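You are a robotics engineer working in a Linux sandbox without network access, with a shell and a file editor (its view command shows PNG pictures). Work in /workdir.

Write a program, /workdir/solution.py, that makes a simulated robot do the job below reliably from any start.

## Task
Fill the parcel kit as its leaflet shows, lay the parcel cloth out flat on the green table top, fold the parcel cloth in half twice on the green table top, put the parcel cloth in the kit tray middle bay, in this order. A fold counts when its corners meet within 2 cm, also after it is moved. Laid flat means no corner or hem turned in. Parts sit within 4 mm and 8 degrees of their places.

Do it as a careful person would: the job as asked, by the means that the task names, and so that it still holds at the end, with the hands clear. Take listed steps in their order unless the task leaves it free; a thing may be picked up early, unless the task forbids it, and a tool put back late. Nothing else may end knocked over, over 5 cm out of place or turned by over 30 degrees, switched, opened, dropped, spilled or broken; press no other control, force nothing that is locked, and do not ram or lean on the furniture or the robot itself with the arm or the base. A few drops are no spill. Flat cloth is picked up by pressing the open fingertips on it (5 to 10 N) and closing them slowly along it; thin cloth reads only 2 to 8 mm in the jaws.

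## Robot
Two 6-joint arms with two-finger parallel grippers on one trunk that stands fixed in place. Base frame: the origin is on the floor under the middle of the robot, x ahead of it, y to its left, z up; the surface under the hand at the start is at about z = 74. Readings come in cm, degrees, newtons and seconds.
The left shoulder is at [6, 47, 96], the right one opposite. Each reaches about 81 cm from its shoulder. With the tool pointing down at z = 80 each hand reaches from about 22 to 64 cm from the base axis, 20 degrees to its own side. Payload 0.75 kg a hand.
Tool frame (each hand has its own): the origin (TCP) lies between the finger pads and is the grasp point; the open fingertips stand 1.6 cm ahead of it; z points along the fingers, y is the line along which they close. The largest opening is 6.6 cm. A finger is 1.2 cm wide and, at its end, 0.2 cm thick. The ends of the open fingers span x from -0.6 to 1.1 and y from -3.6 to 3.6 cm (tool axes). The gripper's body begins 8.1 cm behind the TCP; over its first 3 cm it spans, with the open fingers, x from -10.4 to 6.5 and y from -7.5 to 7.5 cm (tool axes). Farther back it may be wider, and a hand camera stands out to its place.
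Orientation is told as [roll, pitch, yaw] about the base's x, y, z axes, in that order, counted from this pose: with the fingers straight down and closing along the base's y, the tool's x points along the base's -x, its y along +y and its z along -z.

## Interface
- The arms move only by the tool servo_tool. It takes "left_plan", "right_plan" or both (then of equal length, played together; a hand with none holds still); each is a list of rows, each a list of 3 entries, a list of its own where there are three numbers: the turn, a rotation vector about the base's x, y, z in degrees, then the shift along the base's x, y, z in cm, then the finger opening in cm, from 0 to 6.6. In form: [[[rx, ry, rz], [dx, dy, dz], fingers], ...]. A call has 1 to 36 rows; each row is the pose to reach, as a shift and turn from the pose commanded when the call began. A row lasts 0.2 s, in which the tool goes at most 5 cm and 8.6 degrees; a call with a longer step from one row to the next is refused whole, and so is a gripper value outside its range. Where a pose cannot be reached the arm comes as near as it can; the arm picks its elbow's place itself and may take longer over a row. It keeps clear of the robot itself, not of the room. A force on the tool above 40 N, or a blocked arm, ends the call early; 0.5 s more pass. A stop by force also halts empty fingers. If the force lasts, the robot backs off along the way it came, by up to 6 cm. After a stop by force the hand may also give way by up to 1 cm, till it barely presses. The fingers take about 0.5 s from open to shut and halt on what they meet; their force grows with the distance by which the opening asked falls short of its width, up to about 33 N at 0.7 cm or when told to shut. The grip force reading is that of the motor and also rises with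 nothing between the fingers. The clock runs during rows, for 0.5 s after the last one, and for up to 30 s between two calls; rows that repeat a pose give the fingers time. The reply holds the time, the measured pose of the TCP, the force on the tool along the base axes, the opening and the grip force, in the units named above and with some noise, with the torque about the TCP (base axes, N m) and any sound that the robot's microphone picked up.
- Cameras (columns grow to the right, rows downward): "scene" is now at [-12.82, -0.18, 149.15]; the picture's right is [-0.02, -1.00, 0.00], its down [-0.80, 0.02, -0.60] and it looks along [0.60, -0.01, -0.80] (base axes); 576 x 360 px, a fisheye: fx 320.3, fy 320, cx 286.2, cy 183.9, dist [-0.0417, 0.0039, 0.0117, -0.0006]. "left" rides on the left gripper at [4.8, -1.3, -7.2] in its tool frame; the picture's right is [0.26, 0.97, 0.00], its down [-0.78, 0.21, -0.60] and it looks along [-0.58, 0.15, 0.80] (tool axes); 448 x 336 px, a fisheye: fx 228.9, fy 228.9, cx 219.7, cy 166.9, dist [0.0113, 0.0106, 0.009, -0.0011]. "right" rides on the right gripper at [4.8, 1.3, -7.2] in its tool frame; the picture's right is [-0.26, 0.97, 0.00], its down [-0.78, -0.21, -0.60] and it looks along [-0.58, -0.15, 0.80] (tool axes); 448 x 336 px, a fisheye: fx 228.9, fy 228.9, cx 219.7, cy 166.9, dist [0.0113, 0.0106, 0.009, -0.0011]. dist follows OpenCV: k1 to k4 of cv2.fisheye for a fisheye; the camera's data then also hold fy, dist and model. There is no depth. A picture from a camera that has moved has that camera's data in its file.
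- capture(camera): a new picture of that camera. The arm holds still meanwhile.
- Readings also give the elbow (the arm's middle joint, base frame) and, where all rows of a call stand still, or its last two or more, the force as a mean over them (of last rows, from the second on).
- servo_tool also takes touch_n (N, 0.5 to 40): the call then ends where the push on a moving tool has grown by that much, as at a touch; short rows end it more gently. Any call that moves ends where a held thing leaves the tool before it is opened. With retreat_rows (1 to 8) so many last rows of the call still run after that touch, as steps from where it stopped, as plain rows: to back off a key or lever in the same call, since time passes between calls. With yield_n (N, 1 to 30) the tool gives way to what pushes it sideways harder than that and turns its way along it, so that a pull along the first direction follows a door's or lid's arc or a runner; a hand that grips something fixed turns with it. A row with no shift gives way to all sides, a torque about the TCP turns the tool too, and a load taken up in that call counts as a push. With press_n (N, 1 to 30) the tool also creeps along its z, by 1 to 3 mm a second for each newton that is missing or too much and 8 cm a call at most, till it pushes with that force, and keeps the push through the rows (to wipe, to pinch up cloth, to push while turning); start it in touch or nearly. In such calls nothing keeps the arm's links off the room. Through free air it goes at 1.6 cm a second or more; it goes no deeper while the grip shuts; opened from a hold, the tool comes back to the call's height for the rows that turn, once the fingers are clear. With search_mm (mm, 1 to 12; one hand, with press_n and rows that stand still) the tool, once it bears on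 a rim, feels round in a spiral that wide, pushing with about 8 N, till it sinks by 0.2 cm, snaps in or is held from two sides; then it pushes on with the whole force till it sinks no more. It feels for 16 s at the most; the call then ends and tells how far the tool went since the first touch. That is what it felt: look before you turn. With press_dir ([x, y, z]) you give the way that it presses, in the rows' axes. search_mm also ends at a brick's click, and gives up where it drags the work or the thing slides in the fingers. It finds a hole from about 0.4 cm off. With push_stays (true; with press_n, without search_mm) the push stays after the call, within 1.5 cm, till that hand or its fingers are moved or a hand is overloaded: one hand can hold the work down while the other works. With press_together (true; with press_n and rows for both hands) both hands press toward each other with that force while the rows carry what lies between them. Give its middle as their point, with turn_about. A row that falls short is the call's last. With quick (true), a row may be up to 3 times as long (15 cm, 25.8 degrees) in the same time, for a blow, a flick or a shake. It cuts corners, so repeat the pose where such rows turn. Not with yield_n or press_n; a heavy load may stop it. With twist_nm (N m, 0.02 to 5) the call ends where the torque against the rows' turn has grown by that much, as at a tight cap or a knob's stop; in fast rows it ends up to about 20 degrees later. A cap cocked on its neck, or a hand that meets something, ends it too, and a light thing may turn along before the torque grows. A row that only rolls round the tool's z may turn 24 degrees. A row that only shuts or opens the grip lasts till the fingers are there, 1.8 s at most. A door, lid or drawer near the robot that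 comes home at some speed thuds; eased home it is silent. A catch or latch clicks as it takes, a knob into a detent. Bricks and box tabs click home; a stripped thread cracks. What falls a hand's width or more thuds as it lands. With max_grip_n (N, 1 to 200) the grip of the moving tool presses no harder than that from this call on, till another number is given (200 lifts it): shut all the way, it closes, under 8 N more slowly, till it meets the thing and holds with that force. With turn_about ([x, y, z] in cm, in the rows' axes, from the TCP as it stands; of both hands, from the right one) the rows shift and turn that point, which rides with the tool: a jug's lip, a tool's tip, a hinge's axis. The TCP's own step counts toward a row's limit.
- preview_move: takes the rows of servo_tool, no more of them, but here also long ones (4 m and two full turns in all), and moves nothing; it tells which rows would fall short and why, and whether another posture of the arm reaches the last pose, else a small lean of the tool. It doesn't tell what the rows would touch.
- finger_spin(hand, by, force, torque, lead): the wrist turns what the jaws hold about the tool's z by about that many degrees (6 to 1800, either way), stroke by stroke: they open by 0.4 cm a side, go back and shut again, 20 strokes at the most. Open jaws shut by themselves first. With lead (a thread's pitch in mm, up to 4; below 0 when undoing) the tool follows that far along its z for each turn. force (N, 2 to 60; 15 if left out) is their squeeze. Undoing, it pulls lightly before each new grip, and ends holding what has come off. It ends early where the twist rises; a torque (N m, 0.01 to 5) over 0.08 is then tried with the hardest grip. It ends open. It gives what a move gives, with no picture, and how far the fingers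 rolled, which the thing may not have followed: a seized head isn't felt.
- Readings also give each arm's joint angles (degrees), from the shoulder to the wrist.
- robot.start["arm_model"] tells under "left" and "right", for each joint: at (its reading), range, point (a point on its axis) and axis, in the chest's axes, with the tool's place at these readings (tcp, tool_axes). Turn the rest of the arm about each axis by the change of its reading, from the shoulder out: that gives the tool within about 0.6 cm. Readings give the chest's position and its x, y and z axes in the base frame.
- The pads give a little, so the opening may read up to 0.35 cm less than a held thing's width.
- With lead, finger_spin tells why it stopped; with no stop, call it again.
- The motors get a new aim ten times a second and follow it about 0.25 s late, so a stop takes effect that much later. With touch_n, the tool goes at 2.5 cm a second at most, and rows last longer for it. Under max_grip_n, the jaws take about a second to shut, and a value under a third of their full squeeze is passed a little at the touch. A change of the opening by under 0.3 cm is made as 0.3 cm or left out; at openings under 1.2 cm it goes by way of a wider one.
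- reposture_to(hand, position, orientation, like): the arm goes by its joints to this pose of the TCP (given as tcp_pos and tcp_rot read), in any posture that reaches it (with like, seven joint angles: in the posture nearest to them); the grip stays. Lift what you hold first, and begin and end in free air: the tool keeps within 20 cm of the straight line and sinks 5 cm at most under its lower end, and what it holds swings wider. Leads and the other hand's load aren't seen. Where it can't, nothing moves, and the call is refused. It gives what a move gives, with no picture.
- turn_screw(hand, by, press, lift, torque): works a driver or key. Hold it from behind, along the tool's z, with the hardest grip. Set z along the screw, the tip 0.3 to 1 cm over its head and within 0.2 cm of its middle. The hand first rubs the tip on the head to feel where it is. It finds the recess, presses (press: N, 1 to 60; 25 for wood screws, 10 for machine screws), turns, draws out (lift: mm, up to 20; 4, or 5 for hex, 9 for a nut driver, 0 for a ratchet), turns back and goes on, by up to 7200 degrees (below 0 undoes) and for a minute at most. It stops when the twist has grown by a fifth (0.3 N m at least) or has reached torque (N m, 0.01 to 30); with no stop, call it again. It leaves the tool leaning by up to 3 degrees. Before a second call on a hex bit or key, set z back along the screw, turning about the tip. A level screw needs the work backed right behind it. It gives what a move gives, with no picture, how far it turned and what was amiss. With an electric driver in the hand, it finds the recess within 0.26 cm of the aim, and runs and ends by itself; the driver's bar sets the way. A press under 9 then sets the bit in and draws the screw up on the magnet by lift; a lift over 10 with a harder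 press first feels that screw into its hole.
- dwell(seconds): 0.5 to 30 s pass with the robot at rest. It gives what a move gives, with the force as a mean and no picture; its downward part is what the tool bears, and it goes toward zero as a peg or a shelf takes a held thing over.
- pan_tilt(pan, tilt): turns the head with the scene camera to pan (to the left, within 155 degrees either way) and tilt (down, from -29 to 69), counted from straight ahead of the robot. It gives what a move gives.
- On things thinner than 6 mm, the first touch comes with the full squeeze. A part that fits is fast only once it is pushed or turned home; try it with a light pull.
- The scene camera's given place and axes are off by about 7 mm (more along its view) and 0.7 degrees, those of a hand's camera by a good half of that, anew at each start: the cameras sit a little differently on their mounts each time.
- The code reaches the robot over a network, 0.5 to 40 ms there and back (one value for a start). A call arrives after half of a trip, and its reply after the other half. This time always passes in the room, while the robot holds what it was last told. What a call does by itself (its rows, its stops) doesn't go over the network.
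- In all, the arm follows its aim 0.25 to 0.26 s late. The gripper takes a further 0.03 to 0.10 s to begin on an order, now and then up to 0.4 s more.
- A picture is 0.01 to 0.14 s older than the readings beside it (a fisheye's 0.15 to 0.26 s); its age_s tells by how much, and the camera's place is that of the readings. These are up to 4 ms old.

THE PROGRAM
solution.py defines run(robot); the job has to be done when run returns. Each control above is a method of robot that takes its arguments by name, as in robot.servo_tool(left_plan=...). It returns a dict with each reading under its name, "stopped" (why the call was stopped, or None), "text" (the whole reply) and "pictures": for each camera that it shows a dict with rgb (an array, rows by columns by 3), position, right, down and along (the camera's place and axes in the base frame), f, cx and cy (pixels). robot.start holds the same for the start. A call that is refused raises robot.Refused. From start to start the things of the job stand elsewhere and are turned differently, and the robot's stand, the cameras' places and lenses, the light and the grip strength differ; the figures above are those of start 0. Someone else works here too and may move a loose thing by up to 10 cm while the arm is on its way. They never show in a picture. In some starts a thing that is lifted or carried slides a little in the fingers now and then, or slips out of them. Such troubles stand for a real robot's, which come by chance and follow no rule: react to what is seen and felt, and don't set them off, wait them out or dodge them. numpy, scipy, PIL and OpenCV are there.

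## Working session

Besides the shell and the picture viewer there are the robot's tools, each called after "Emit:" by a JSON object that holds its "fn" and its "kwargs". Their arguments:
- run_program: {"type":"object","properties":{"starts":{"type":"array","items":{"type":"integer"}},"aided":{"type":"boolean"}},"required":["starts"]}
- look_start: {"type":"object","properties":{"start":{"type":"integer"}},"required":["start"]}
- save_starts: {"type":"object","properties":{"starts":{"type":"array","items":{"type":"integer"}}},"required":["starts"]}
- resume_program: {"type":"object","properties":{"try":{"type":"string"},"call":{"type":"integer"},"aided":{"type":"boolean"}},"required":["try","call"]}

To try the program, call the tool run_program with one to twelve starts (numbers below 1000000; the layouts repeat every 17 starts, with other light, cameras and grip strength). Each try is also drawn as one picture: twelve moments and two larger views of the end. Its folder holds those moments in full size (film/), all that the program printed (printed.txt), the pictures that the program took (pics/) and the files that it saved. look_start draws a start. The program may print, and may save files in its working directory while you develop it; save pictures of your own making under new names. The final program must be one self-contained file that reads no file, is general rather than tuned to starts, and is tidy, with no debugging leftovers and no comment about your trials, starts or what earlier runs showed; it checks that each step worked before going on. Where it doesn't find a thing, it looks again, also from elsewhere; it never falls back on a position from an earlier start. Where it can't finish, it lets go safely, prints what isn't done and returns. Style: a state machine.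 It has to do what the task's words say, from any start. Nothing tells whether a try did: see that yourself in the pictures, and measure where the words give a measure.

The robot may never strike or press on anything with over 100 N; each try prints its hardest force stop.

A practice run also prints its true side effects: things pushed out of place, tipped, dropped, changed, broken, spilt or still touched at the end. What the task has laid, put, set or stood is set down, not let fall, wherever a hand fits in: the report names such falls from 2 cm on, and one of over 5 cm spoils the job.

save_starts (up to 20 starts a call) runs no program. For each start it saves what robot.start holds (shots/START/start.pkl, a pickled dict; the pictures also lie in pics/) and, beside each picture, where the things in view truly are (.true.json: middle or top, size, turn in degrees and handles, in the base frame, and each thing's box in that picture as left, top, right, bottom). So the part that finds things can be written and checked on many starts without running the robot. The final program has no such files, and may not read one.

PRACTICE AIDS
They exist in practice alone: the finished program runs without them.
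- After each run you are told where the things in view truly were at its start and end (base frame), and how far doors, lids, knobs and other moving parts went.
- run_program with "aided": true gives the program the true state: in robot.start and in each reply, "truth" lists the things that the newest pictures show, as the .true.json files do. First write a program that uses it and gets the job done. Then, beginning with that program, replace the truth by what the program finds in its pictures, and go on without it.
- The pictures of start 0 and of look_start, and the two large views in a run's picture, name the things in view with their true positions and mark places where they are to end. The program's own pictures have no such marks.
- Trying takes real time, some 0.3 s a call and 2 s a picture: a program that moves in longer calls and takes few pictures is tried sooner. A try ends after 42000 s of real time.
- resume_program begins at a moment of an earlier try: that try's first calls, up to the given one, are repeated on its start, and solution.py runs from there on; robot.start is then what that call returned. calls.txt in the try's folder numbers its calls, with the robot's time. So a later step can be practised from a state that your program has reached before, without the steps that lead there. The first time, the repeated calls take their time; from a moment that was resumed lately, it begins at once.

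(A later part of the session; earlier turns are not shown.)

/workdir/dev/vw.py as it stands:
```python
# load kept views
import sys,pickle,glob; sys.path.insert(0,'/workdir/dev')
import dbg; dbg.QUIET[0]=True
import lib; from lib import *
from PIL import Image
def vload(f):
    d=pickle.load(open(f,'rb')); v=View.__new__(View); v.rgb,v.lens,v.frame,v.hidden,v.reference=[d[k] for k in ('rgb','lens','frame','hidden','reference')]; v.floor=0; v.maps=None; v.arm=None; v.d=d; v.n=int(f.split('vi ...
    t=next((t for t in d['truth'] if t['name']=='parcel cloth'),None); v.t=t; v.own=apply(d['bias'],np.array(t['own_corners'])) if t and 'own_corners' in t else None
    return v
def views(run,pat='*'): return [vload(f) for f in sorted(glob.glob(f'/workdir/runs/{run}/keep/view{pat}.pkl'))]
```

```bash
cd /workdir/dev; python3 t60.py 033 "206 208 210 217 220"; cat t60.py | head -30; grep -h "gone\|RETRY" ../runs/033_start212/log.txt | head -30; grep -h "shape\|verdict" ../runs/033_start204/log.txt | tail -12 | cut -c1-260
```

```text
== 206
     lift 0 ((left 4.50 0.24) (right 4.50 0.24))
   404 f-taken      c1-c0 [25.6 -1.2  0. ] c2-c3 [26.  -1.2 -0.2]
   406 f-hanging    c1-c0 [ 1.4 -0.2  0. ] c2-c3 [ 0.5 -0.2  0.1]
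   407 f-grazed     c1-c0 [ 0.9 -0.2  0. ] c2-c3 [ 0.8 -0.1  0. ]
   408 f-landed     c1-c0 [ 0.5 -0.1 -0.1] c2-c3 [ 0.6 -0.1 -0.4]
   410 f-released   c1-c0 [ 0.5 -0.2 -0.1] c2-c3 [ 0.6 -0.1 -0.4]
   414 looked       c1-c0 [ 0.5 -0.2 -0.1] c2-c3 [ 0.6 -0.1 -0.4]
   419 before       c1-c0 [ 0.5 -0.2 -0.1] c2-c3 [ 0.6 -0.1 -0.4]
     lift 0 ((left 4.40 0.49) (right 4.40 1.01))
   429 taken        c1-c0 [ 0.6  0.  -0.1] c2-c3 [ 0.3  0.7 -0.4]
   431 drawn        c1-c0 [ 0.6  0.  -0.1] c2-c3 [ 0.3 -0.1 -1. ]
   433 aim          6.0/8.4 c0 [0.  0.  0.2] c1 [0.6 0.  0.1] c2 [ 1.1 -5.6  5.2] c3 [ 0.7 -6.   6. ]
   437 folded       2.5/2.7 c0 [0.  0.  0.3] c1 [0.6 0.1 0.1] c2 [1.3 0.2 1.8] c3 [1.4 2.1 1.3]
   449 wiped        2.8/2.9 c0 [0.  0.  0.3] c1 [0.6 0.1 0.1] c2 [1.  1.  1.4] c3 [1.2 2.5 1.2]
== 208
     lift 0 ((left 4.50 0.23) (right 4.50 0.23))
   373 f-taken      c1-c0 [26.1 -0.9 -0.1] c2-c3 [26.  -1.  -0.1]
   375 f-hanging    c1-c0 [ 0.8 -0.3  0. ] c2-c3 [ 0.6 -0.5  0. ]
   376 f-grazed     c1-c0 [ 0.8 -0.1  0. ] c2-c3 [ 0.6 -0.3  0. ]
   377 f-landed     c1-c0 [ 0.3 -0.3 -0.3] c2-c3 [ 0.4 -0.4 -0.1]
   379 f-released   c1-c0 [ 0.3 -0.3 -0.3] c2-c3 [ 0.3 -0.4 -0.2]
   383 looked       c1-c0 [ 0.3 -0.3 -0.3] c2-c3 [ 0.3 -0.4 -0.2]
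   388 before       c1-c0 [ 0.3 -0.3 -0.3] c2-c3 [ 0.3 -0.4 -0.2]
     lift 0 ((left 4.40 0.47) (right 4.40 0.40))
   398 taken        c1-c0 [ 0.4 -0.2 -0.3] c2-c3 [ 0.2  0.8 -0.3]
   400 drawn        c1-c0 [ 0.4 -0.3 -0.3] c2-c3 [ 0.1  0.1 -0.9]
   402 aim          6.4/8.1 c0 [0.  0.  0.4] c1 [ 0.3 -0.3  0.1] c2 [ 1.  -5.7  4.8] c3 [ 0.8 -6.3  5.5]
   406 folded       2.2/2.9 c0 [0.  0.  0.3] c1 [ 0.4 -0.3  0.1] c2 [ 1.2 -1.9  2.1] c3 [0.9 0.1 1.6]
   417 wiped        1.1/1.7 c0 [0.  0.  0.3] c1 [ 0.4 -0.3  0.1] c2 [ 1.1 -0.3  1.5] c3 [0.9 0.5 0.9]
== 210
     lift 0 ((left 4.50 0.22) (right 4.50 0.23))
   410 f-taken      c1-c0 [25.5 -1.  -0.3] c2-c3 [25.7 -1.1  0. ]
   412 f-hanging    c1-c0 [ 1.2 -0.6 -0.1] c2-c3 [ 1.  -0.3 -0.1]
   413 f-grazed     c1-c0 [ 1.8 -0.1  0. ] c2-c3 [ 0.7 -0.4  0. ]
   414 f-landed     c1-c0 [ 0.4 -0.2 -0.2] c2-c3 [ 0.6 -0.3  0. ]
   416 f-released   c1-c0 [ 0.4 -0.2 -0.1] c2-c3 [ 0.6 -0.3  0. ]
   420 looked       c1-c0 [ 0.4 -0.2 -0.1] c2-c3 [ 0.6 -0.3  0. ]
   425 before       c1-c0 [ 0.4 -0.2 -0.1] c2-c3 [ 0.6 -0.3  0. ]
     lift 0 ((left 4.40 0.53) (right 4.40 0.23))
   435 taken        c1-c0 [ 0.4 -0.1 -0.1] c2-c3 [ 0.4  0.3 -0.3]
   437 drawn        c1-c0 [ 0.5 -0.1 -0.1] c2-c3 [ 0.5 -0.1 -0.4]
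   439 aim          5.3/7.0 c0 [0.  0.  0.6] c1 [ 0.4 -0.1  0.5] c2 [ 1.6 -5.1  4.8] c3 [ 1.2 -5.2  5.2]
   443 folded       2.2/2.5 c0 [0.  0.  0.3] c1 [ 0.4 -0.1  0.1] c2 [ 1.4 -1.   2.1] c3 [0.6 1.  1.6]
   455 wiped        1.7/1.9 c0 [0.  0.  0.3] c1 [ 0.4 -0.1  0.1] c2 [1.1 0.6 1.4] c3 [0.6 1.6 0.9]
== 217
     lift 0 ((left 4.50 0.24) (right 4.50 0.23))
   460 f-taken      c1-c0 [26.   0.  -0.3] c2-c3 [25.7 -0.4 -0.6]
   462 f-hanging    c1-c0 [0.9 0.3 0.2] c2-c3 [ 0.5 -0.5 -0.3]
   463 f-grazed     c1-c0 [ 3.4  1.7 -1.1] c2-c3 [ 1.  -0.2 -0.4]
   464 f-landed     c1-c0 [ 0.4  0.1 -0.4] c2-c3 [ 0.4 -0.5 -0.9]
   466 f-released   c1-c0 [ 0.4  0.  -0.5] c2-c3 [ 0.4 -0.4 -0.8]
== 220
     lift 0 ((left 4.50 0.21) (right 4.50 0.23))
   372 f-taken      c1-c0 [25.3 -0.7 -0.2] c2-c3 [25.7 -0.7  0. ]
   374 f-hanging    c1-c0 [ 1.5 -0.1  0.3] c2-c3 [ 0.4 -0.2  0.1]
   375 f-grazed     c1-c0 [ 1.3 -0.1  0. ] c2-c3 [ 0.9 -0.1  0. ]
   376 f-landed     c1-c0 [ 0.9  0.  -0.1] c2-c3 [ 0.7 -0.1 -0.1]
   378 f-released   c1-c0 [ 1.   0.  -0.1] c2-c3 [ 0.7  0.  -0.1]
   382 looked       c1-c0 [ 1.   0.  -0.1] c2-c3 [ 0.7  0.  -0.1]
   387 before       c1-c0 [ 1.   0.  -0.1] c2-c3 [ 0.7  0.  -0.1]
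     lift 0 ((left 4.40 0.46) (right 4.40 0.43))
   397 taken        c1-c0 [ 1.   0.  -0.1] c2-c3 [ 0.4  0.7 -0.3]
   399 drawn        c1-c0 [ 1.   0.  -0.1] c2-c3 [ 0.3  0.  -1. ]
   401 aim          6.5/8.8 c0 [0.  0.  0.2] c1 [1.  0.  0.1] c2 [ 1.4 -5.9  5.5] c3 [ 0.9 -6.4  6.2]
   405 folded       3.5/3.6 c0 [0.  0.  0.3] c1 [0.8 0.  0.1] c2 [ 1.1 -1.7  1.9] c3 [0.6 1.8 1.2]
   417 wiped        2.1/2.2 c0 [0.  0.  0.3] c1 [0.8 0.1 0.1] c2 [0.7 0.4 1.4] c3 [0.6 2.  1. ]
# fold / stow history: t60.py RUN "starts" [names]
import sys,re,numpy as np
np.set_printoptions(suppress=True,linewidth=200,precision=1)
def rows(run,s):
    out=[]
    for l in open(f'/workdir/runs/{run}_start{s}/log.txt'):
        m=re.match(r'\[(\d+) \d+\] XP (\S+(?: fold| slide)?) spread (\S+) \(3d (\S+)\) rel (.*?) mean \[(.*?)\]',l)
        if m:
            C=np.array([float(x) for x in re.findall(r'-?\d+\.\d+',m[5])]).reshape(4,3); C[:,:2]+=[float(x) for x in m[6].split()]
            out.append((m[2],int(m[1]),C))
        elif ' lifted ' in l: out.append(('lift',0,' '.join(l.split()[3:])))
    return out
if __name__=='__main__':
  for s in sys.argv[2].split():
    R=rows(sys.argv[1],s); print('==',s); k0=next((i for i,r in enumerate(R) if r[0]=='f-taken'),1)-1
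    for name,n,C in R[k0:]:
        if name=='lift': print('     lift',C); continue
        if len(sys.argv)>3 and name not in sys.argv[3].split(','): continue
        d=lambda i,j:C[i]-C[j]; far=np.linalg.norm(C[:,None]-C,axis=-1); H=np.linalg.norm(C[:,None,:2]-C[:,:2],axis=-1)
        if far.max()>12:
            P=[(0,1),(3,2)] if far[0,1]<far[0,3] else [(0,3),(1,2)]
            print('  %4d %-12s'%(n,name),*['c%d-c%d %s'%(j,i,d(j,i)) for i,j in P])
        else:
            o=np.argsort(C[:,2]); print('  %4d %-12s %.1f/%.1f'%(n,name,H.max(),far.max()),*['c%d %s'%(k,C[k]-np.r_[C[0,:2],0]) for k in range(4)])
[304 576] gone 0.68
[325 613] gone 72.20
[325 613] RETRY the cloth has been moved
[345 647] gone 0.36
[359 675] gone 48.92
[359 675] RETRY the cloth has been moved
[373 704] gone 0.00
[387 731] gone 68.96
[387 731] RETRY the cloth has been moved
[401 760] gone 0.00
[415 786] gone 0.00
[430 840] shape [29.68 41.73 30.08 41.5 ] area 1.03 depths -0.92 0.29 chamfers [-0.71  0.36  0.24  0.47] sure 1.00
[430 840] XP verdict 0 None | worst 0.7 ((0.00 -0.00) (-0.40 -0.50) (-0.10 0.10) (-0.20 -0.10)) z (0.60 0.10 0.10 0.10) open 0.99 (draw out pull pull pull pull)
[447 869] shape [29.72 41.68 29.42 41.48] area 1.02 depths -1.34 0.36 chamfers [ 0.   -0.    0.01  0.51] sure 1.00
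[447 869] XP verdict 0 a side is not straight | worst 0.6 ((-0.10 -0.00) (-0.10 -0.00) (-0.50 -0.40) (-0.00 -0.00)) z (0.40 0.10 0.10 0.10) open 0.99 (draw out pull pull pull pull)
[447 869] shape [29.72 41.68 29.42 41.48] area 1.02 depths -1.34 0.36 chamfers [ 0.   -0.    0.01  0.51] sure 1.00
[461 897] shape [30.36 41.83 29.93 42.24] area 1.04 depths -1.11 0.56 chamfers [-0.54  0.51  0.13  0.48] sure 1.00
[461 897] XP verdict 0 None | worst 0.5 ((-0.10 -0.00) (-0.40 -0.40) (-0.10 -0.00) (-0.40 -0.40)) z (0.60 0.10 0.10 0.10) open 1.00 (draw out pull pull pull pull pull)
[477 924] shape [29.72 43.32 29.05 43.95] area 1.02 depths -0.36 2.57 chamfers [1.84 1.09 0.02 0.29] sure 1.00
[477 924] XP verdict 0 a side is 2.4 cm off its length | worst 0.7 ((-0.10 -0.10) (0.00 0.10) (-0.50 -0.40) (0.10 0.10)) z (0.50 0.10 0.10 0.10) open 0.98 (draw out pull pull pull pull pull)
[477 924] shape [29.72 43.32 29.05 43.95] area 1.02 depths -0.36 2.57 chamfers [1.84 1.09 0.02 0.29] sure 1.00
[491 952] shape [30.23 41.49 29.53 42.14] area 1.04 depths -0.78 0.34 chamfers [-0.31  0.42  0.05  0.43] sure 1.00
[491 952] XP verdict 0 None | worst 0.6 ((0.10 0.10) (-0.30 -0.40) (-0.10 0.10) (-0.50 -0.40)) z (0.60 0.10 0.10 0.10) open 1.00 (draw out pull pull pull pull pull pull)
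```

```bash
cd /workdir/dev; cat t83.py; cat t70.py; cat t89.py; ls ../runs/033_start214/dbg | tr '\n' ' '; ls ../runs/033_start214/keep | tr '\n' ' '
```

```text
# montage of top views: t83.py RUN start from to [cols]
import sys,glob,cv2,numpy as np
fs=[f for f in sorted(glob.glob(f'/workdir/runs/{sys.argv[1]}_start{sys.argv[2]}/dbg/*_top.jpg')) if int(sys.argv[3])<=int(f.split('/')[-1][:4])<=int(sys.argv[4])]
cols=int(sys.argv[5]) if len(sys.argv)>5 else 4; ims=[]
for f in fs:
    im=cv2.imread(f)[30:360]; cv2.putText(im,f.split('/')[-1][:4],(5,15),0,.5,(255,255,255),1); ims.append(im)
while len(ims)%cols: ims.append(ims[0]*0)
cv2.imwrite(sys.argv[6] if len(sys.argv)>6 else '/workdir/dev/pics/a.png',np.vstack([np.hstack(ims[k:k+cols]) for k in range(0,len(ims),cols)]))
# close-ups of one true corner in the left camera's looks: t70.py RUN corner "start:n,n ..." 
from vw import *
run,k=sys.argv[1],int(sys.argv[2]); tiles=[]
for item in sys.argv[3].split():
    s,ns=item.split(':'); V=views(f'{run}_start{s}')
    for n in map(int,ns.split(',')):
        vs=[v for v in V if n-7<=v.n<=n and v.own is not None]; c=vs[-1].own[k]
        v=min((v for v in vs if v.sees(c[None])[0]),key=lambda v:norm(v.eye-c))
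        g=np.linspace(6,-6,200); P=np.stack(np.meshgrid(g+c[0],g+c[1],[74.15],indexing='ij'),-1)[:,:,0]; u=v.pixel(P).astype(np.float32)
        im=cv2.remap(v.rgb,u[...,0],u[...,1],cv2.INTER_CUBIC); im=np.uint8(np.clip((im-60.)*1.4,0,255)); cv2.circle(im,(100,100),2,(255,0,0),-1); cv2.putText(im,f'{s} {n} z{c[2]-74:.1f}',(2,14),0,.5,(255,255,0),1); tiles.append(im)
tiles+=[0*tiles[0]]*(-len(tiles)%6)
Image.fromarray(np.vstack([np.hstack(tiles[i:i+6]) for i in range(0,len(tiles),6)])).save('/workdir/pics/a.png')
import sys,glob,cv2,numpy as np
name=sys.argv[1]; ims=[]
for rs in sys.argv[2].split():
    r,s=rs.split(':'); f=sorted(glob.glob(f'/workdir/runs/{r}_start{s}/dbg/*{name}*.jpg'))
    if not f: continue
    im=cv2.imread(f[-1]); x0,y0,x1,y1=eval(sys.argv[3]); im=cv2.resize(im[y0:y1,x0:x1],None,fx=float(sys.argv[4]),fy=float(sys.argv[4]),interpolation=cv2.INTER_CUBIC)
    cv2.putText(im,rs,(4,16),0,.55,(0,0,255),2); ims.append(im)
n=int(sys.argv[5]); ims+=[0*ims[0]]*(-len(ims)%n)
cv2.imwrite('/workdir/pics/a.png',np.vstack([np.hstack(ims[i:i+n]) for i in range(0,len(ims),n)]))
0004_scene.jpg 0040_spot.jpg 0044_inspect.jpg 0046_inspect.jpg 0049_pass.jpg 0055_inspect.jpg 0058_host.jpg 0058_inspect.jpg 0064_inspect.jpg 0070_shows.jpg 0074_spot.jpg 0078_inspect.jpg 0080_inspect.jpg 0082_pass.jpg 0089_inspect.jpg 0091_host.jpg 0091_inspect.jpg 0096_inspect.jpg 0102_shows.jpg 0104_spot.jpg 0108_inspect.jpg 0110_host.jpg 0110_inspect.jpg 0122_shows.jpg 0124_spot.jpg 0128_inspect.jpg 0130_host.jpg 0130_inspect.jpg 0140_shows.jpg 0142_spot.jpg 0146_inspect.jpg 0148_host.jpg 0148_inspect.jpg 0158_shows.jpg 0161_shows.jpg 0163_recover.jpg 0165_spot.jpg 0169_inspect.jpg 0171_host.jpg 0171_inspect.jpg 0179_shows.jpg 0181_spot.jpg 0185_inspect.jpg 0187_host.jpg 0187_inspect.jpg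 0196_shows.jpg 0198_spot.jpg 0202_inspect.jpg 0204_host.jpg 0204_inspect.jpg 0214_shows.jpg 0217_spot.jpg 0221_inspect.jpg 0224_inspect.jpg 0231_spot.jpg 0235_inspect.jpg 0237_host.jpg 0237_inspect.jpg 0245_shows.jpg 0253_spot.jpg 0256_spot.jpg 0260_inspect.jpg 0263_inspect.jpg 0269_spot.jpg 0273_inspect.jpg 0275_host.jpg 0275_inspect.jpg 0283_shows.jpg 0285_spot.jpg 0289_inspect.jpg 0291_host.jpg 0291_inspect.jpg 0301_shows.jpg 0304_v-scene.jpg 0306_v-left.jpg 0307_v-right.jpg 0308_top.jpg 0308_v-scene.jpg 0311_v-left.jpg 0312_v-right.jpg 0322_v-left.jpg 0323_v-right.jpg 0324_top.jpg 0324_v-scene.jpg 0326_v-left.jpg 0327_v-right.jpg 0336_v-left.jpg 0337_v-right.jpg 0338_top.jpg 0338_v-scene.jpg 0340_v-left.jpg 0341_v-right.jpg 0349_v-left.jpg 0350_v-right.jpg 0351_top.jpg 0351_v-scene.jpg 0353_v-left.jpg 0354_v-right.jpg 0362_v-left.jpg 0363_v-right.jpg 0364_top.jpg 0364_v-scene.jpg 0366_v-left.jpg 0367_v-right.jpg 0375_v-left.jpg 0376_v-right.jpg 0377_top.jpg 0377_v-scene.jpg 0379_v-left.jpg 0390_ear_wiped-left.jpg 0392_v-left.jpg 0393_v-right.jpg 0394_top.jpg 0394_v-scene.jpg 0396_v-left.jpg 0397_v-right.jpg 0405_v-left.jpg 0406_v-right.jpg 0407_v-scene.jpg 0409_v-right.jpg 0410_top.jpg 0410_v-scene.jpg 0412_v-left.jpg 0413_v-right.jpg 0421_v-left.jpg 0422_v-right.jpg 0423_top.jpg 0423_v-scene.jpg ck0000.pkl ck0003.pkl ck0036.pkl ck0038.pkl ck0044.pkl ck0054.pkl ck0070.pkl ck0078.pkl ck0088.pkl ck0102.pkl ck0108.pkl ck0122.pkl ck0128.pkl ck0140.pkl ck0146.pkl ck0158.pkl ck0163.pkl ck0169.pkl ck0179.pkl ck0185.pkl ck0196.pkl ck0202.pkl ck0214.pkl ck0221.pkl ck0228.pkl ck0235.pkl ck0245.pkl ck0260.pkl ck0267.pkl ck0273.pkl ck0283.pkl ck0289.pkl ck0301.pkl ck0308.pkl ck0320.pkl ck0324.pkl ck0334.pkl ck0338.pkl ck0347.pkl ck0351.pkl ck0360.pkl ck0364.pkl ck0373.pkl ck0377.pkl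 ck0390.pkl ck0394.pkl ck0403.pkl ck0410.pkl ck0419.pkl ck0423.pkl inspect0044.pkl inspect0046.pkl inspect0055.pkl inspect0058.pkl inspect0064.pkl inspect0078.pkl inspect0080.pkl inspect0089.pkl inspect0091.pkl inspect0096.pkl inspect0108.pkl inspect0110.pkl inspect0128.pkl inspect0130.pkl inspect0146.pkl inspect0148.pkl inspect0169.pkl inspect0171.pkl inspect0185.pkl inspect0187.pkl inspect0202.pkl inspect0204.pkl inspect0221.pkl inspect0224.pkl inspect0235.pkl inspect0237.pkl inspect0260.pkl inspect0263.pkl inspect0273.pkl inspect0275.pkl inspect0289.pkl inspect0291.pkl view0304_v-scene.pkl view0306_v-left.pkl view0307_v-right.pkl view0308_v-scene.pkl view0311_v-left.pkl view0312_v-right.pkl view0322_v-left.pkl view0323_v-right.pkl view0324_v-scene.pkl view0326_v-left.pkl view0327_v-right.pkl view0336_v-left.pkl view0337_v-right.pkl view0338_v-scene.pkl view0340_v-left.pkl view0341_v-right.pkl view0349_v-left.pkl view0350_v-right.pkl view0351_v-scene.pkl view0353_v-left.pkl view0354_v-right.pkl view0362_v-left.pkl view0363_v-right.pkl view0364_v-scene.pkl view0366_v-left.pkl view0367_v-right.pkl view0375_v-left.pkl view0376_v-right.pkl view0377_v-scene.pkl view0379_v-left.pkl view0390_ear wiped-left.pkl view0392_v-left.pkl view0393_v-right.pkl view0394_v-scene.pkl view0396_v-left.pkl view0397_v-right.pkl view0405_v-left.pkl view0406_v-right.pkl view0407_v-scene.pkl view0409_v-right.pkl view0410_v-scene.pkl view0412_v-left.pkl view0413_v-right.pkl view0421_v-left.pkl view0422_v-right.pkl view0423_v-scene.pkl 
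```

```bash
cd /workdir/dev; python3 t83.py 033 212 300 443 5 /workdir/pics/a.png; python3 t83.py 033 214 300 443 4 /workdir/pics/b.png;  python3 t83.py 033 204 430 500 5 /workdir/pics/c.png; grep -h "pull way\|XP pulled\|frame\|flaps" ../runs/033_start212/log.txt | cut -c1-230
```

```text
[322 604] flaps ()
[322 604] frame (4.72 [191 410 513  39] [0.66 0.19 0.24 0.28]) 0.72
[322 604] pull way 0 1.60 0 (((29.64 21.38) (23.18 29.20)) ((54.84 -9.22) (50.13 -10.60))) 2.09 ((P(29.81 21.20 75.60|x 133.1|z 0.000 0.000 -1.000) P(55.17 -9.06 75.91|x -142.0|z 0.288 0.288 -0.914)) (P(23.85 29.43 75.48|x 133.3|z
[342 637] flaps ()
[342 637] frame (4.48 [162 383 484  11] [0.67 0.12 0.29 0.58]) 0.73
[342 637] pull way 1 1.60 0 (((42.44 20.98) (50.13 28.20)) ((28.84 -12.02) (23.18 -10.60))) 1.37 ((P(42.66 20.86 75.60|x 150.9|z 0.000 0.000 -1.000) P(28.96 -11.80 75.60|x -119.4|z 0.000 0.000 -1.000)) (P(50.84 27.92 75.78|x 151.3
[356 666] flaps ()
[356 666] frame (2.55 [152 359 493   1] [0.49 0.62 0.34 0.52]) 0.83
[356 666] pull way 0 1.60 0 (((30.44 23.78) (23.18 29.20)) ((50.04 -9.22) (50.13 -10.59))) 1.95 ((P(30.62 23.60 75.60|x 135.4|z 0.000 0.000 -1.000) P(50.69 -8.93 75.75|x -140.5|z 0.054 0.201 -0.978)) (P(23.81 29.49 75.46|x 135.4|z
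[370 695] flaps ()
[370 695] frame (2.68 [158 365 499   8] [0.7  0.5  0.25 0.42]) 0.83
[370 695] pull way 1 1.60 0 (((49.44 28.18) (50.13 29.20)) ((23.64 -9.62) (23.18 -10.60))) 2.38 ((P(50.17 28.02 75.78|x 157.7|z 0.147 -0.147 -0.978) P(24.47 -9.34 75.61|x -116.8|z -0.288 0.288 -0.914)) (P(50.86 29.04 75.78|x 157.7
[384 722] flaps ()
[384 722] frame (4.07 [154 360 492   3] [0.38 0.47 0.08 0.44]) 0.87
[384 722] pull way 0 1.60 0 (((29.24 23.98) (23.18 29.20)) ((50.04 -8.42) (50.13 -10.40))) 1.95 ((P(29.42 23.80 75.60|x 134.7|z 0.000 0.000 -1.000) P(50.69 -8.13 75.75|x -140.1|z 0.054 0.201 -0.978)) (P(23.82 29.47 75.46|x 134.7|z
[398 751] flaps ()
[398 751] frame (2.92 [151 358 494   1] [0.52 0.37 0.29 0.49]) 0.87
[398 751] pull way 1 1.60 0 (((50.04 28.18) (50.13 28.93)) ((23.84 -9.82) (23.18 -10.60))) 2.13 ((P(50.58 27.72 75.75|x 156.7|z 0.201 0.054 -0.978) P(24.67 -9.55 75.61|x -117.0|z -0.288 0.288 -0.914)) (P(50.66 28.48 75.75|x 156.7|
[412 779] flaps ()
[412 779] frame (3.15 [155 360 493   4] [0.71 0.51 0.16 0.41]) 0.86
[443 839] flaps (([ 20.84 -10.99] 0.92) ([ 50.43 -10.84] 0.81) ([20.84 30.13] 1.49))
[443 839] frame (18.77 [253 453 600 105] [0.25 0.7  0.75 0.45]) 0.98
```

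View /workdir/pics/a.png

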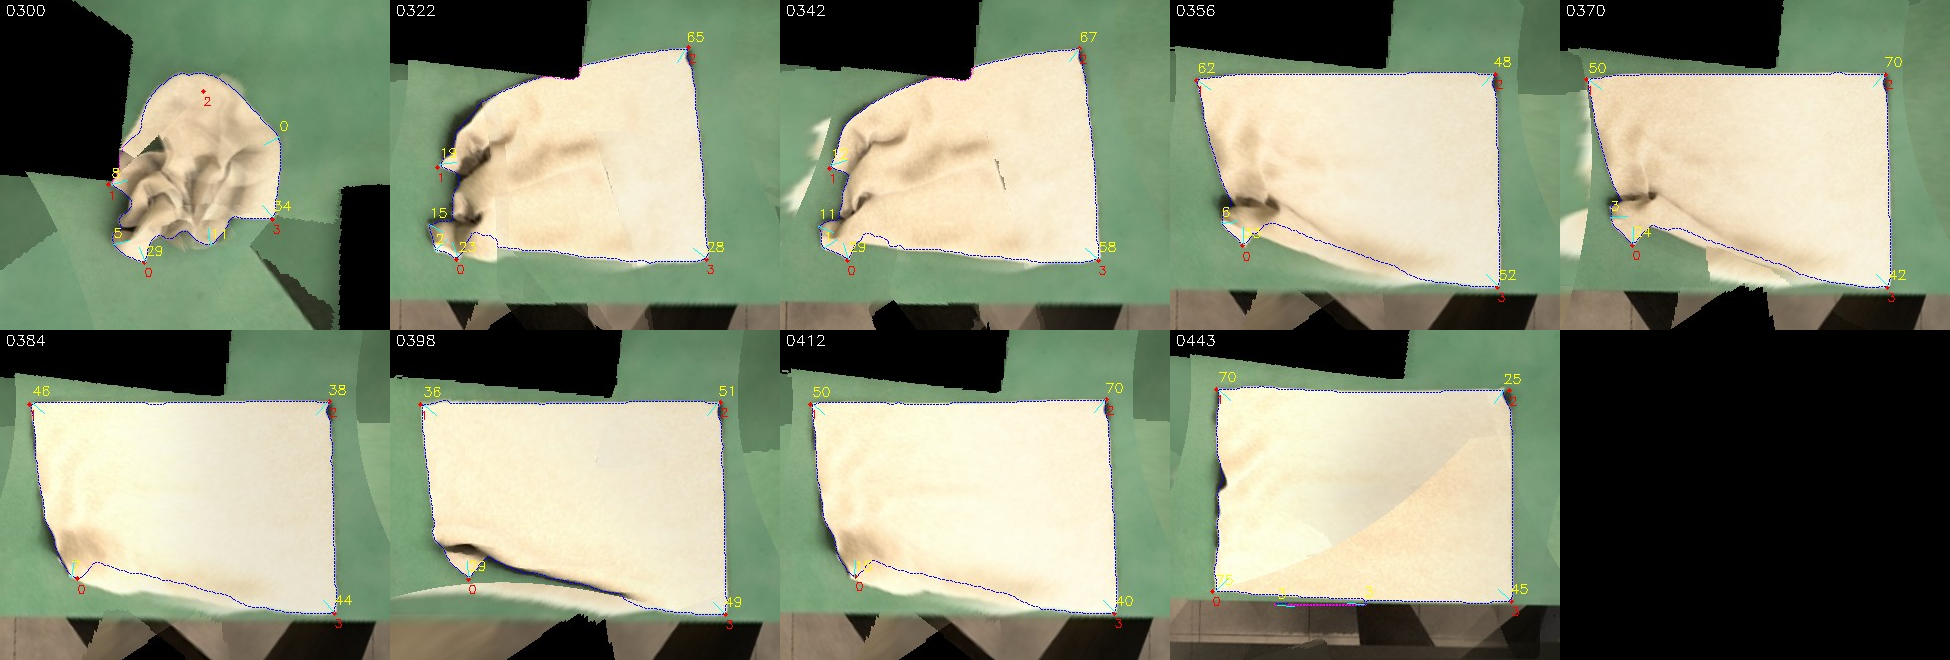

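View /workdir/pics/b.png

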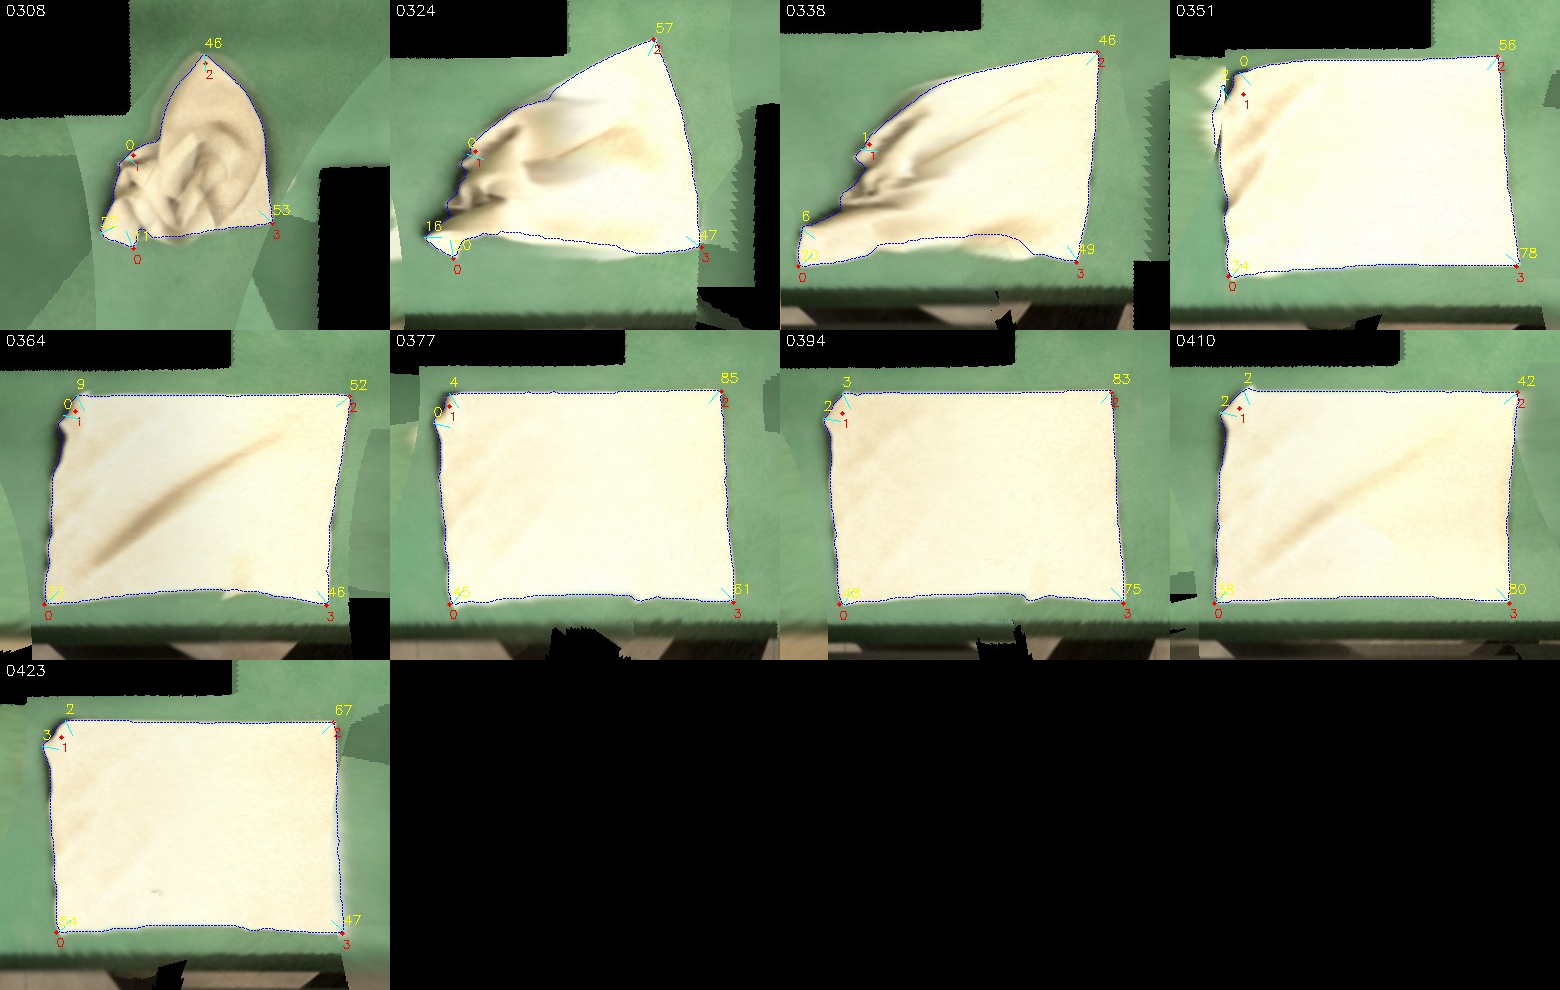

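View /workdir/pics/c.png

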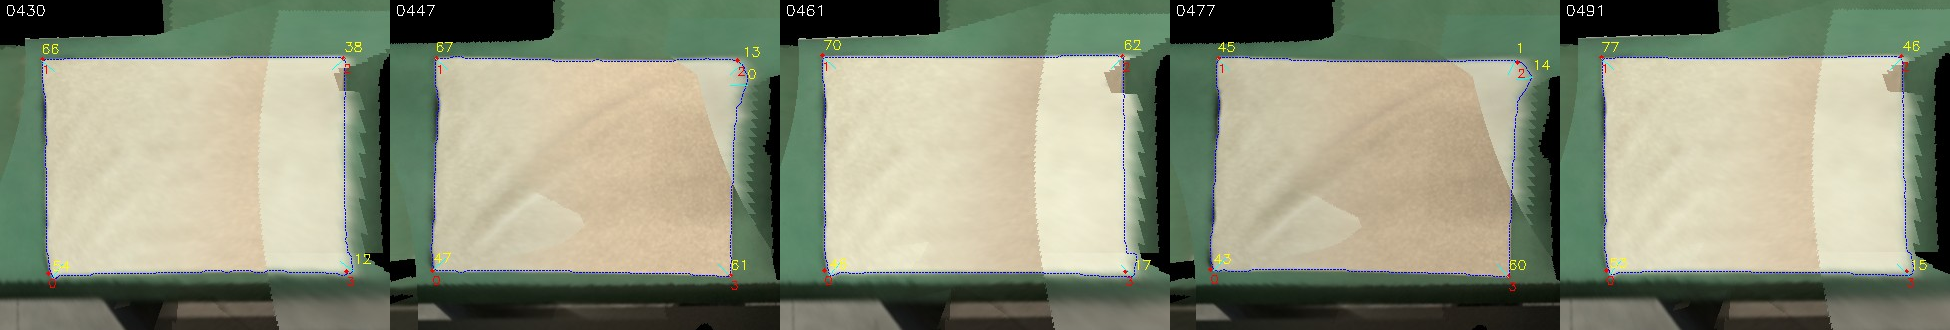

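```bash
cd /workdir/dev; cat t88.py; for r in 029 030 031 032 033; do python3 t88.py $r "$(ls ../runs | grep ^$r | sed 's/.*start//' | tr '\n' ' ')" 2>&1 | cut -c1-250; done; python3 - <<'E'
import cv2,glob,numpy as np
fs=[f for f in sorted(glob.glob('/workdir/runs/033_start204/dbg/04[67]*_v-*.jpg')) if 470<=int(f.split('/')[-1][:4])<=477]
print(fs); ims=[cv2.imread(f) for f in fs]; H=max(i.shape[0] for i in ims)
cv2.imwrite('/workdir/pics/a.png',np.hstack([np.pad(i,((0,H-i.shape[0]),(0,0),(0,0))) for i in ims]))
E
python3 t83.py 033 213 330 443 6 /workdir/pics/b.png
```

```text
# corner stack in the tray's frame (x outward along the packet, y lateral), relative to c0
import sys,numpy as np
from t60 import rows
np.set_printoptions(suppress=True,linewidth=250,precision=1,floatmode='fixed',sign=' ')
for run,ss in zip(sys.argv[1::2],sys.argv[2::2]):
  for s in ss.split():
    R=rows(run,s); G={r[0]:r for r in R}
    if 's-opened' not in G: continue
    out=[]
    for n in ('s-before','s-opened','stowed'):
        if n not in G: continue
        C=G[n][2]; D=np.linalg.norm(C[:,None]-C,axis=-1).max(); H=np.linalg.norm(C[:,None,:2]-C[:,:2],axis=-1).max()
        o=[1,0,3,2]; r=C[o]-C[1]
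        out.append('x%s y%s z%s %.1f/%.1f'%(r[1:,0],r[1:,1],r[1:,2],H,D))
    print(run,s,' | '.join(out))
029 123 x[-0.2  2.5  0.9] y[ 0.3 -0.5 -0.3] z[ 0.1  0.7  0.2] 2.8/2.9 | x[-0.1  1.0 -0.9] y[ 0.2 -0.3  0.0] z[ 0.1  1.9  0.4] 1.9/2.4 | x[-0.1 -0.1 -0.3] y[ 0.6  0.5  0.6] z[ 0.2  2.0  1.3] 0.7/2.1
029 124 x[ 0.2  1.6  0.6] y[ 1.0  1.0 -0.3] z[ 0.2  1.2  1.6] 1.9/2.2 | x[ 0.6  0.6 -1.7] y[ 0.1 -0.3 -0.7] z[ 0.5  1.7  2.2] 2.4/3.0 | x[ 0.0  0.0 -1.1] y[ 0.0 -0.3 -0.1] z[ 0.2  2.5  3.6] 1.1/3.8
029 125 x[ 0.0  1.2  0.0] y[ 0.7  0.1 -0.7] z[ 0.2  1.0  1.1] 1.4/1.7 | x[-0.3  0.7 -0.9] y[ 0.4  0.1 -0.2] z[ 0.0  1.0  1.1] 1.6/1.6 | x[-0.4  1.1 -0.6] y[ 0.0  0.0  0.0] z[ 0.3  1.1  1.1] 1.7/1.7
029 126 x[-0.3  4.9  3.7] y[ 1.1 -1.2 -1.5] z[ 0.4  1.1  1.4] 5.7/5.7 | x[ 0.1  2.2  1.2] y[ 0.7 -1.7 -0.1] z[ 0.4  2.5  1.6] 3.2/3.8 | x[ 0.1  1.2  1.8] y[ 0.5 -1.5 -0.2] z[ 0.6  2.8  1.5] 2.3/3.4
029 127 x[ 0.4  1.5  0.1] y[ 0.6  0.6  0.3] z[ 0.3  1.0  1.6] 1.6/1.9 | x[ 0.2  0.2 -2.9] y[ 0.4  0.2  3.0] z[ 0.3  1.5  0.4] 4.2/4.3 | x[ 0.5  0.5 -1.0] y[ 0.3  0.3  3.5] z[-0.1  3.1  3.1] 3.6/4.8
029 129 x[-0.2  0.1 -0.7] y[ 0.6  0.9  0.4] z[ 0.2  0.9  1.4] 0.9/1.6 | x[-0.1 -0.2 -1.7] y[ 0.5  0.6  0.9] z[ 0.4  1.0  1.2] 1.9/2.3 | x[ 0.0 -0.8 -1.3] y[ 0.7  0.6  1.0] z[ 0.5  3.6  2.9] 1.6/3.7
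029 132 x[-0.9  0.8 -0.7] y[ 0.9  0.4  0.6] z[ 0.1  0.6  0.7] 1.8/1.8 | x[-1.6 -1.2 -3.1] y[ 1.1  0.9  1.6] z[ 0.3  0.8  0.5] 3.5/3.5 | x[-0.4  0.0 -1.6] y[ 2.1  1.9  2.3] z[ 0.4  0.9  0.8] 2.8/2.9
029 133 x[-0.1  1.3  0.4] y[ 0.7  0.3 -0.2] z[ 0.2  0.9  1.5] 1.5/1.7 | x[ 0.0  0.5 -1.6] y[ 0.4 -0.1  0.2] z[ 0.2  1.0  1.7] 2.1/2.3 | x[-0.1  0.0 -0.2] y[ 0.3  0.1  0.3] z[ 0.3  1.9  1.9] 0.4/1.9
031 136 x[ 0.1  0.6 -0.3] y[ 0.8  0.7  0.2] z[ 0.1  0.9  1.4] 1.0/1.5 | x[ 0.0  0.0 -1.2] y[ 0.6  0.4  0.5] z[ 0.2  1.0  1.3] 1.3/1.8 | x[ 0.0  0.3 -1.0] y[ 0.7 -0.1  0.6] z[ 0.2  3.0  2.7] 1.5/3.0
031 137 x[-0.5  1.9  0.3] y[ 0.7 -0.4 -0.4] z[ 0.1  0.9  0.7] 2.6/2.8 | x[-1.2  1.3 -1.4] y[ 0.6 -0.6  0.3] z[ 0.0  0.7  0.3] 2.8/2.9 | x[-0.5  0.1 -0.5] y[ 0.6 -0.9  0.3] z[ 0.1  1.5  1.2] 1.6/2.1
031 138 x[-0.4  1.9  0.8] y[ 0.8 -0.1  0.1] z[ 0.0  1.2  1.0] 2.5/2.7 | x[-0.3  2.0  0.0] y[ 0.5 -0.2  0.5] z[ 0.1  1.2  1.4] 2.4/2.6 | x[ 0.1  0.2  0.1] y[ 0.5  0.0  0.0] z[ 0.4  1.4  4.1] 0.5/4.1
031 139 x[-0.3  1.9  0.4] y[ 0.6 -0.7 -0.6] z[ 0.2  0.8  0.6] 2.6/2.6 | x[-0.9  1.7 -0.4] y[ 0.6 -0.3  0.2] z[ 0.2  0.7  0.5] 2.8/2.8 | x[-0.6  0.0 -0.2] y[ 0.6 -0.8 -0.2] z[ 0.1  1.8  2.2] 1.5/2.3
031 141 x[-0.5  1.8 -0.4] y[ 1.2  0.3  0.4] z[ 0.0  1.1  0.9] 2.5/2.7 | x[-1.3  1.1 -1.9] y[ 1.6  0.8  2.1] z[ 0.0  0.8  0.5] 3.3/3.3 | x[-0.6  0.0 -0.6] y[ 1.6  0.5  2.0] z[ 0.0  2.1  1.4] 2.1/2.5
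031 146 x[-0.9  2.5  0.5] y[ 0.7 -0.4 -0.3] z[ 0.0  0.5  1.3] 3.6/3.6 | x[-1.5  1.5 -2.4] y[ 0.8  0.0  1.7] z[ 0.2  1.0  2.0] 4.3/4.4 | x[-0.8 -0.1 -1.5] y[ 0.8 -0.2  1.8] z[ 0.1  1.7  1.8] 2.4/3.0
031 147 x[-0.8  1.9  0.1] y[ 1.3  0.4  0.7] z[ 0.2  0.7  0.9] 2.8/2.9 | x[-1.2  1.8 -1.0] y[ 1.2  0.5  1.0] z[ 0.2  1.0  1.9] 3.1/3.2 | x[-1.1  0.2 -0.6] y[ 1.1  0.0  1.0] z[-0.2  1.7  1.4] 1.7/2.6
031 165 x[ 0.3  0.8  0.0] y[ 0.6 -0.1 -0.4] z[ 0.1  1.1  1.3] 1.0/1.6 | x[-0.7 -0.2 -1.1] y[ 0.6 -0.1 -0.4] z[-0.1  1.0  1.3] 1.2/1.8 | x[-0.2  0.1 -0.2] y[ 0.6 -0.2 -0.3] z[ 0.1  1.3  1.3] 0.9/1.5
032 179 x[ 1.2  2.7  1.7] y[ 2.2  1.5  1.1] z[ 0.2  0.6  1.2] 3.1/3.1 | x[ 0.9  2.7  2.0] y[ 2.2  1.7  1.4] z[ 0.1  0.2  1.1] 3.2/3.2 | x[ 0.9  2.7  1.9] y[ 2.2  1.7  1.4] z[ 0.1  0.3  1.1] 3.2/3.2
032 182 x[ 0.0  1.2 -0.3] y[ 0.2 -0.6 -0.8] z[ 0.6  0.7  1.5] 1.5/1.7 | x[-1.4  0.2 -1.1] y[ 0.9  0.2  0.1] z[ 0.5  0.8  1.5] 1.7/1.9 | x[-1.4  0.2 -1.1] y[ 1.1  0.2  0.3] z[ 0.5  0.7  1.5] 1.8/1.9
032 199 x[ 0.2  1.0  0.1] y[ 0.8  0.8  0.3] z[ 0.2  1.0  1.4] 1.3/1.6 | x[ 0.0  0.1 -2.6] y[ 0.6  0.4  1.7] z[ 0.2  1.1  1.3] 3.1/3.4 | x[ 0.0  0.0 -1.5] y[ 0.6 -0.2  1.7] z[ 0.2  3.5  1.9] 2.4/3.5
['/workdir/runs/033_start204/dbg/0472_v-left.jpg', '/workdir/runs/033_start204/dbg/0473_v-right.jpg', '/workdir/runs/033_start204/dbg/0474_v-scene.jpg', '/workdir/runs/033_start204/dbg/0476_v-right.jpg', '/workdir/runs/033_start204/dbg/0477_v-scene.jpg']
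```

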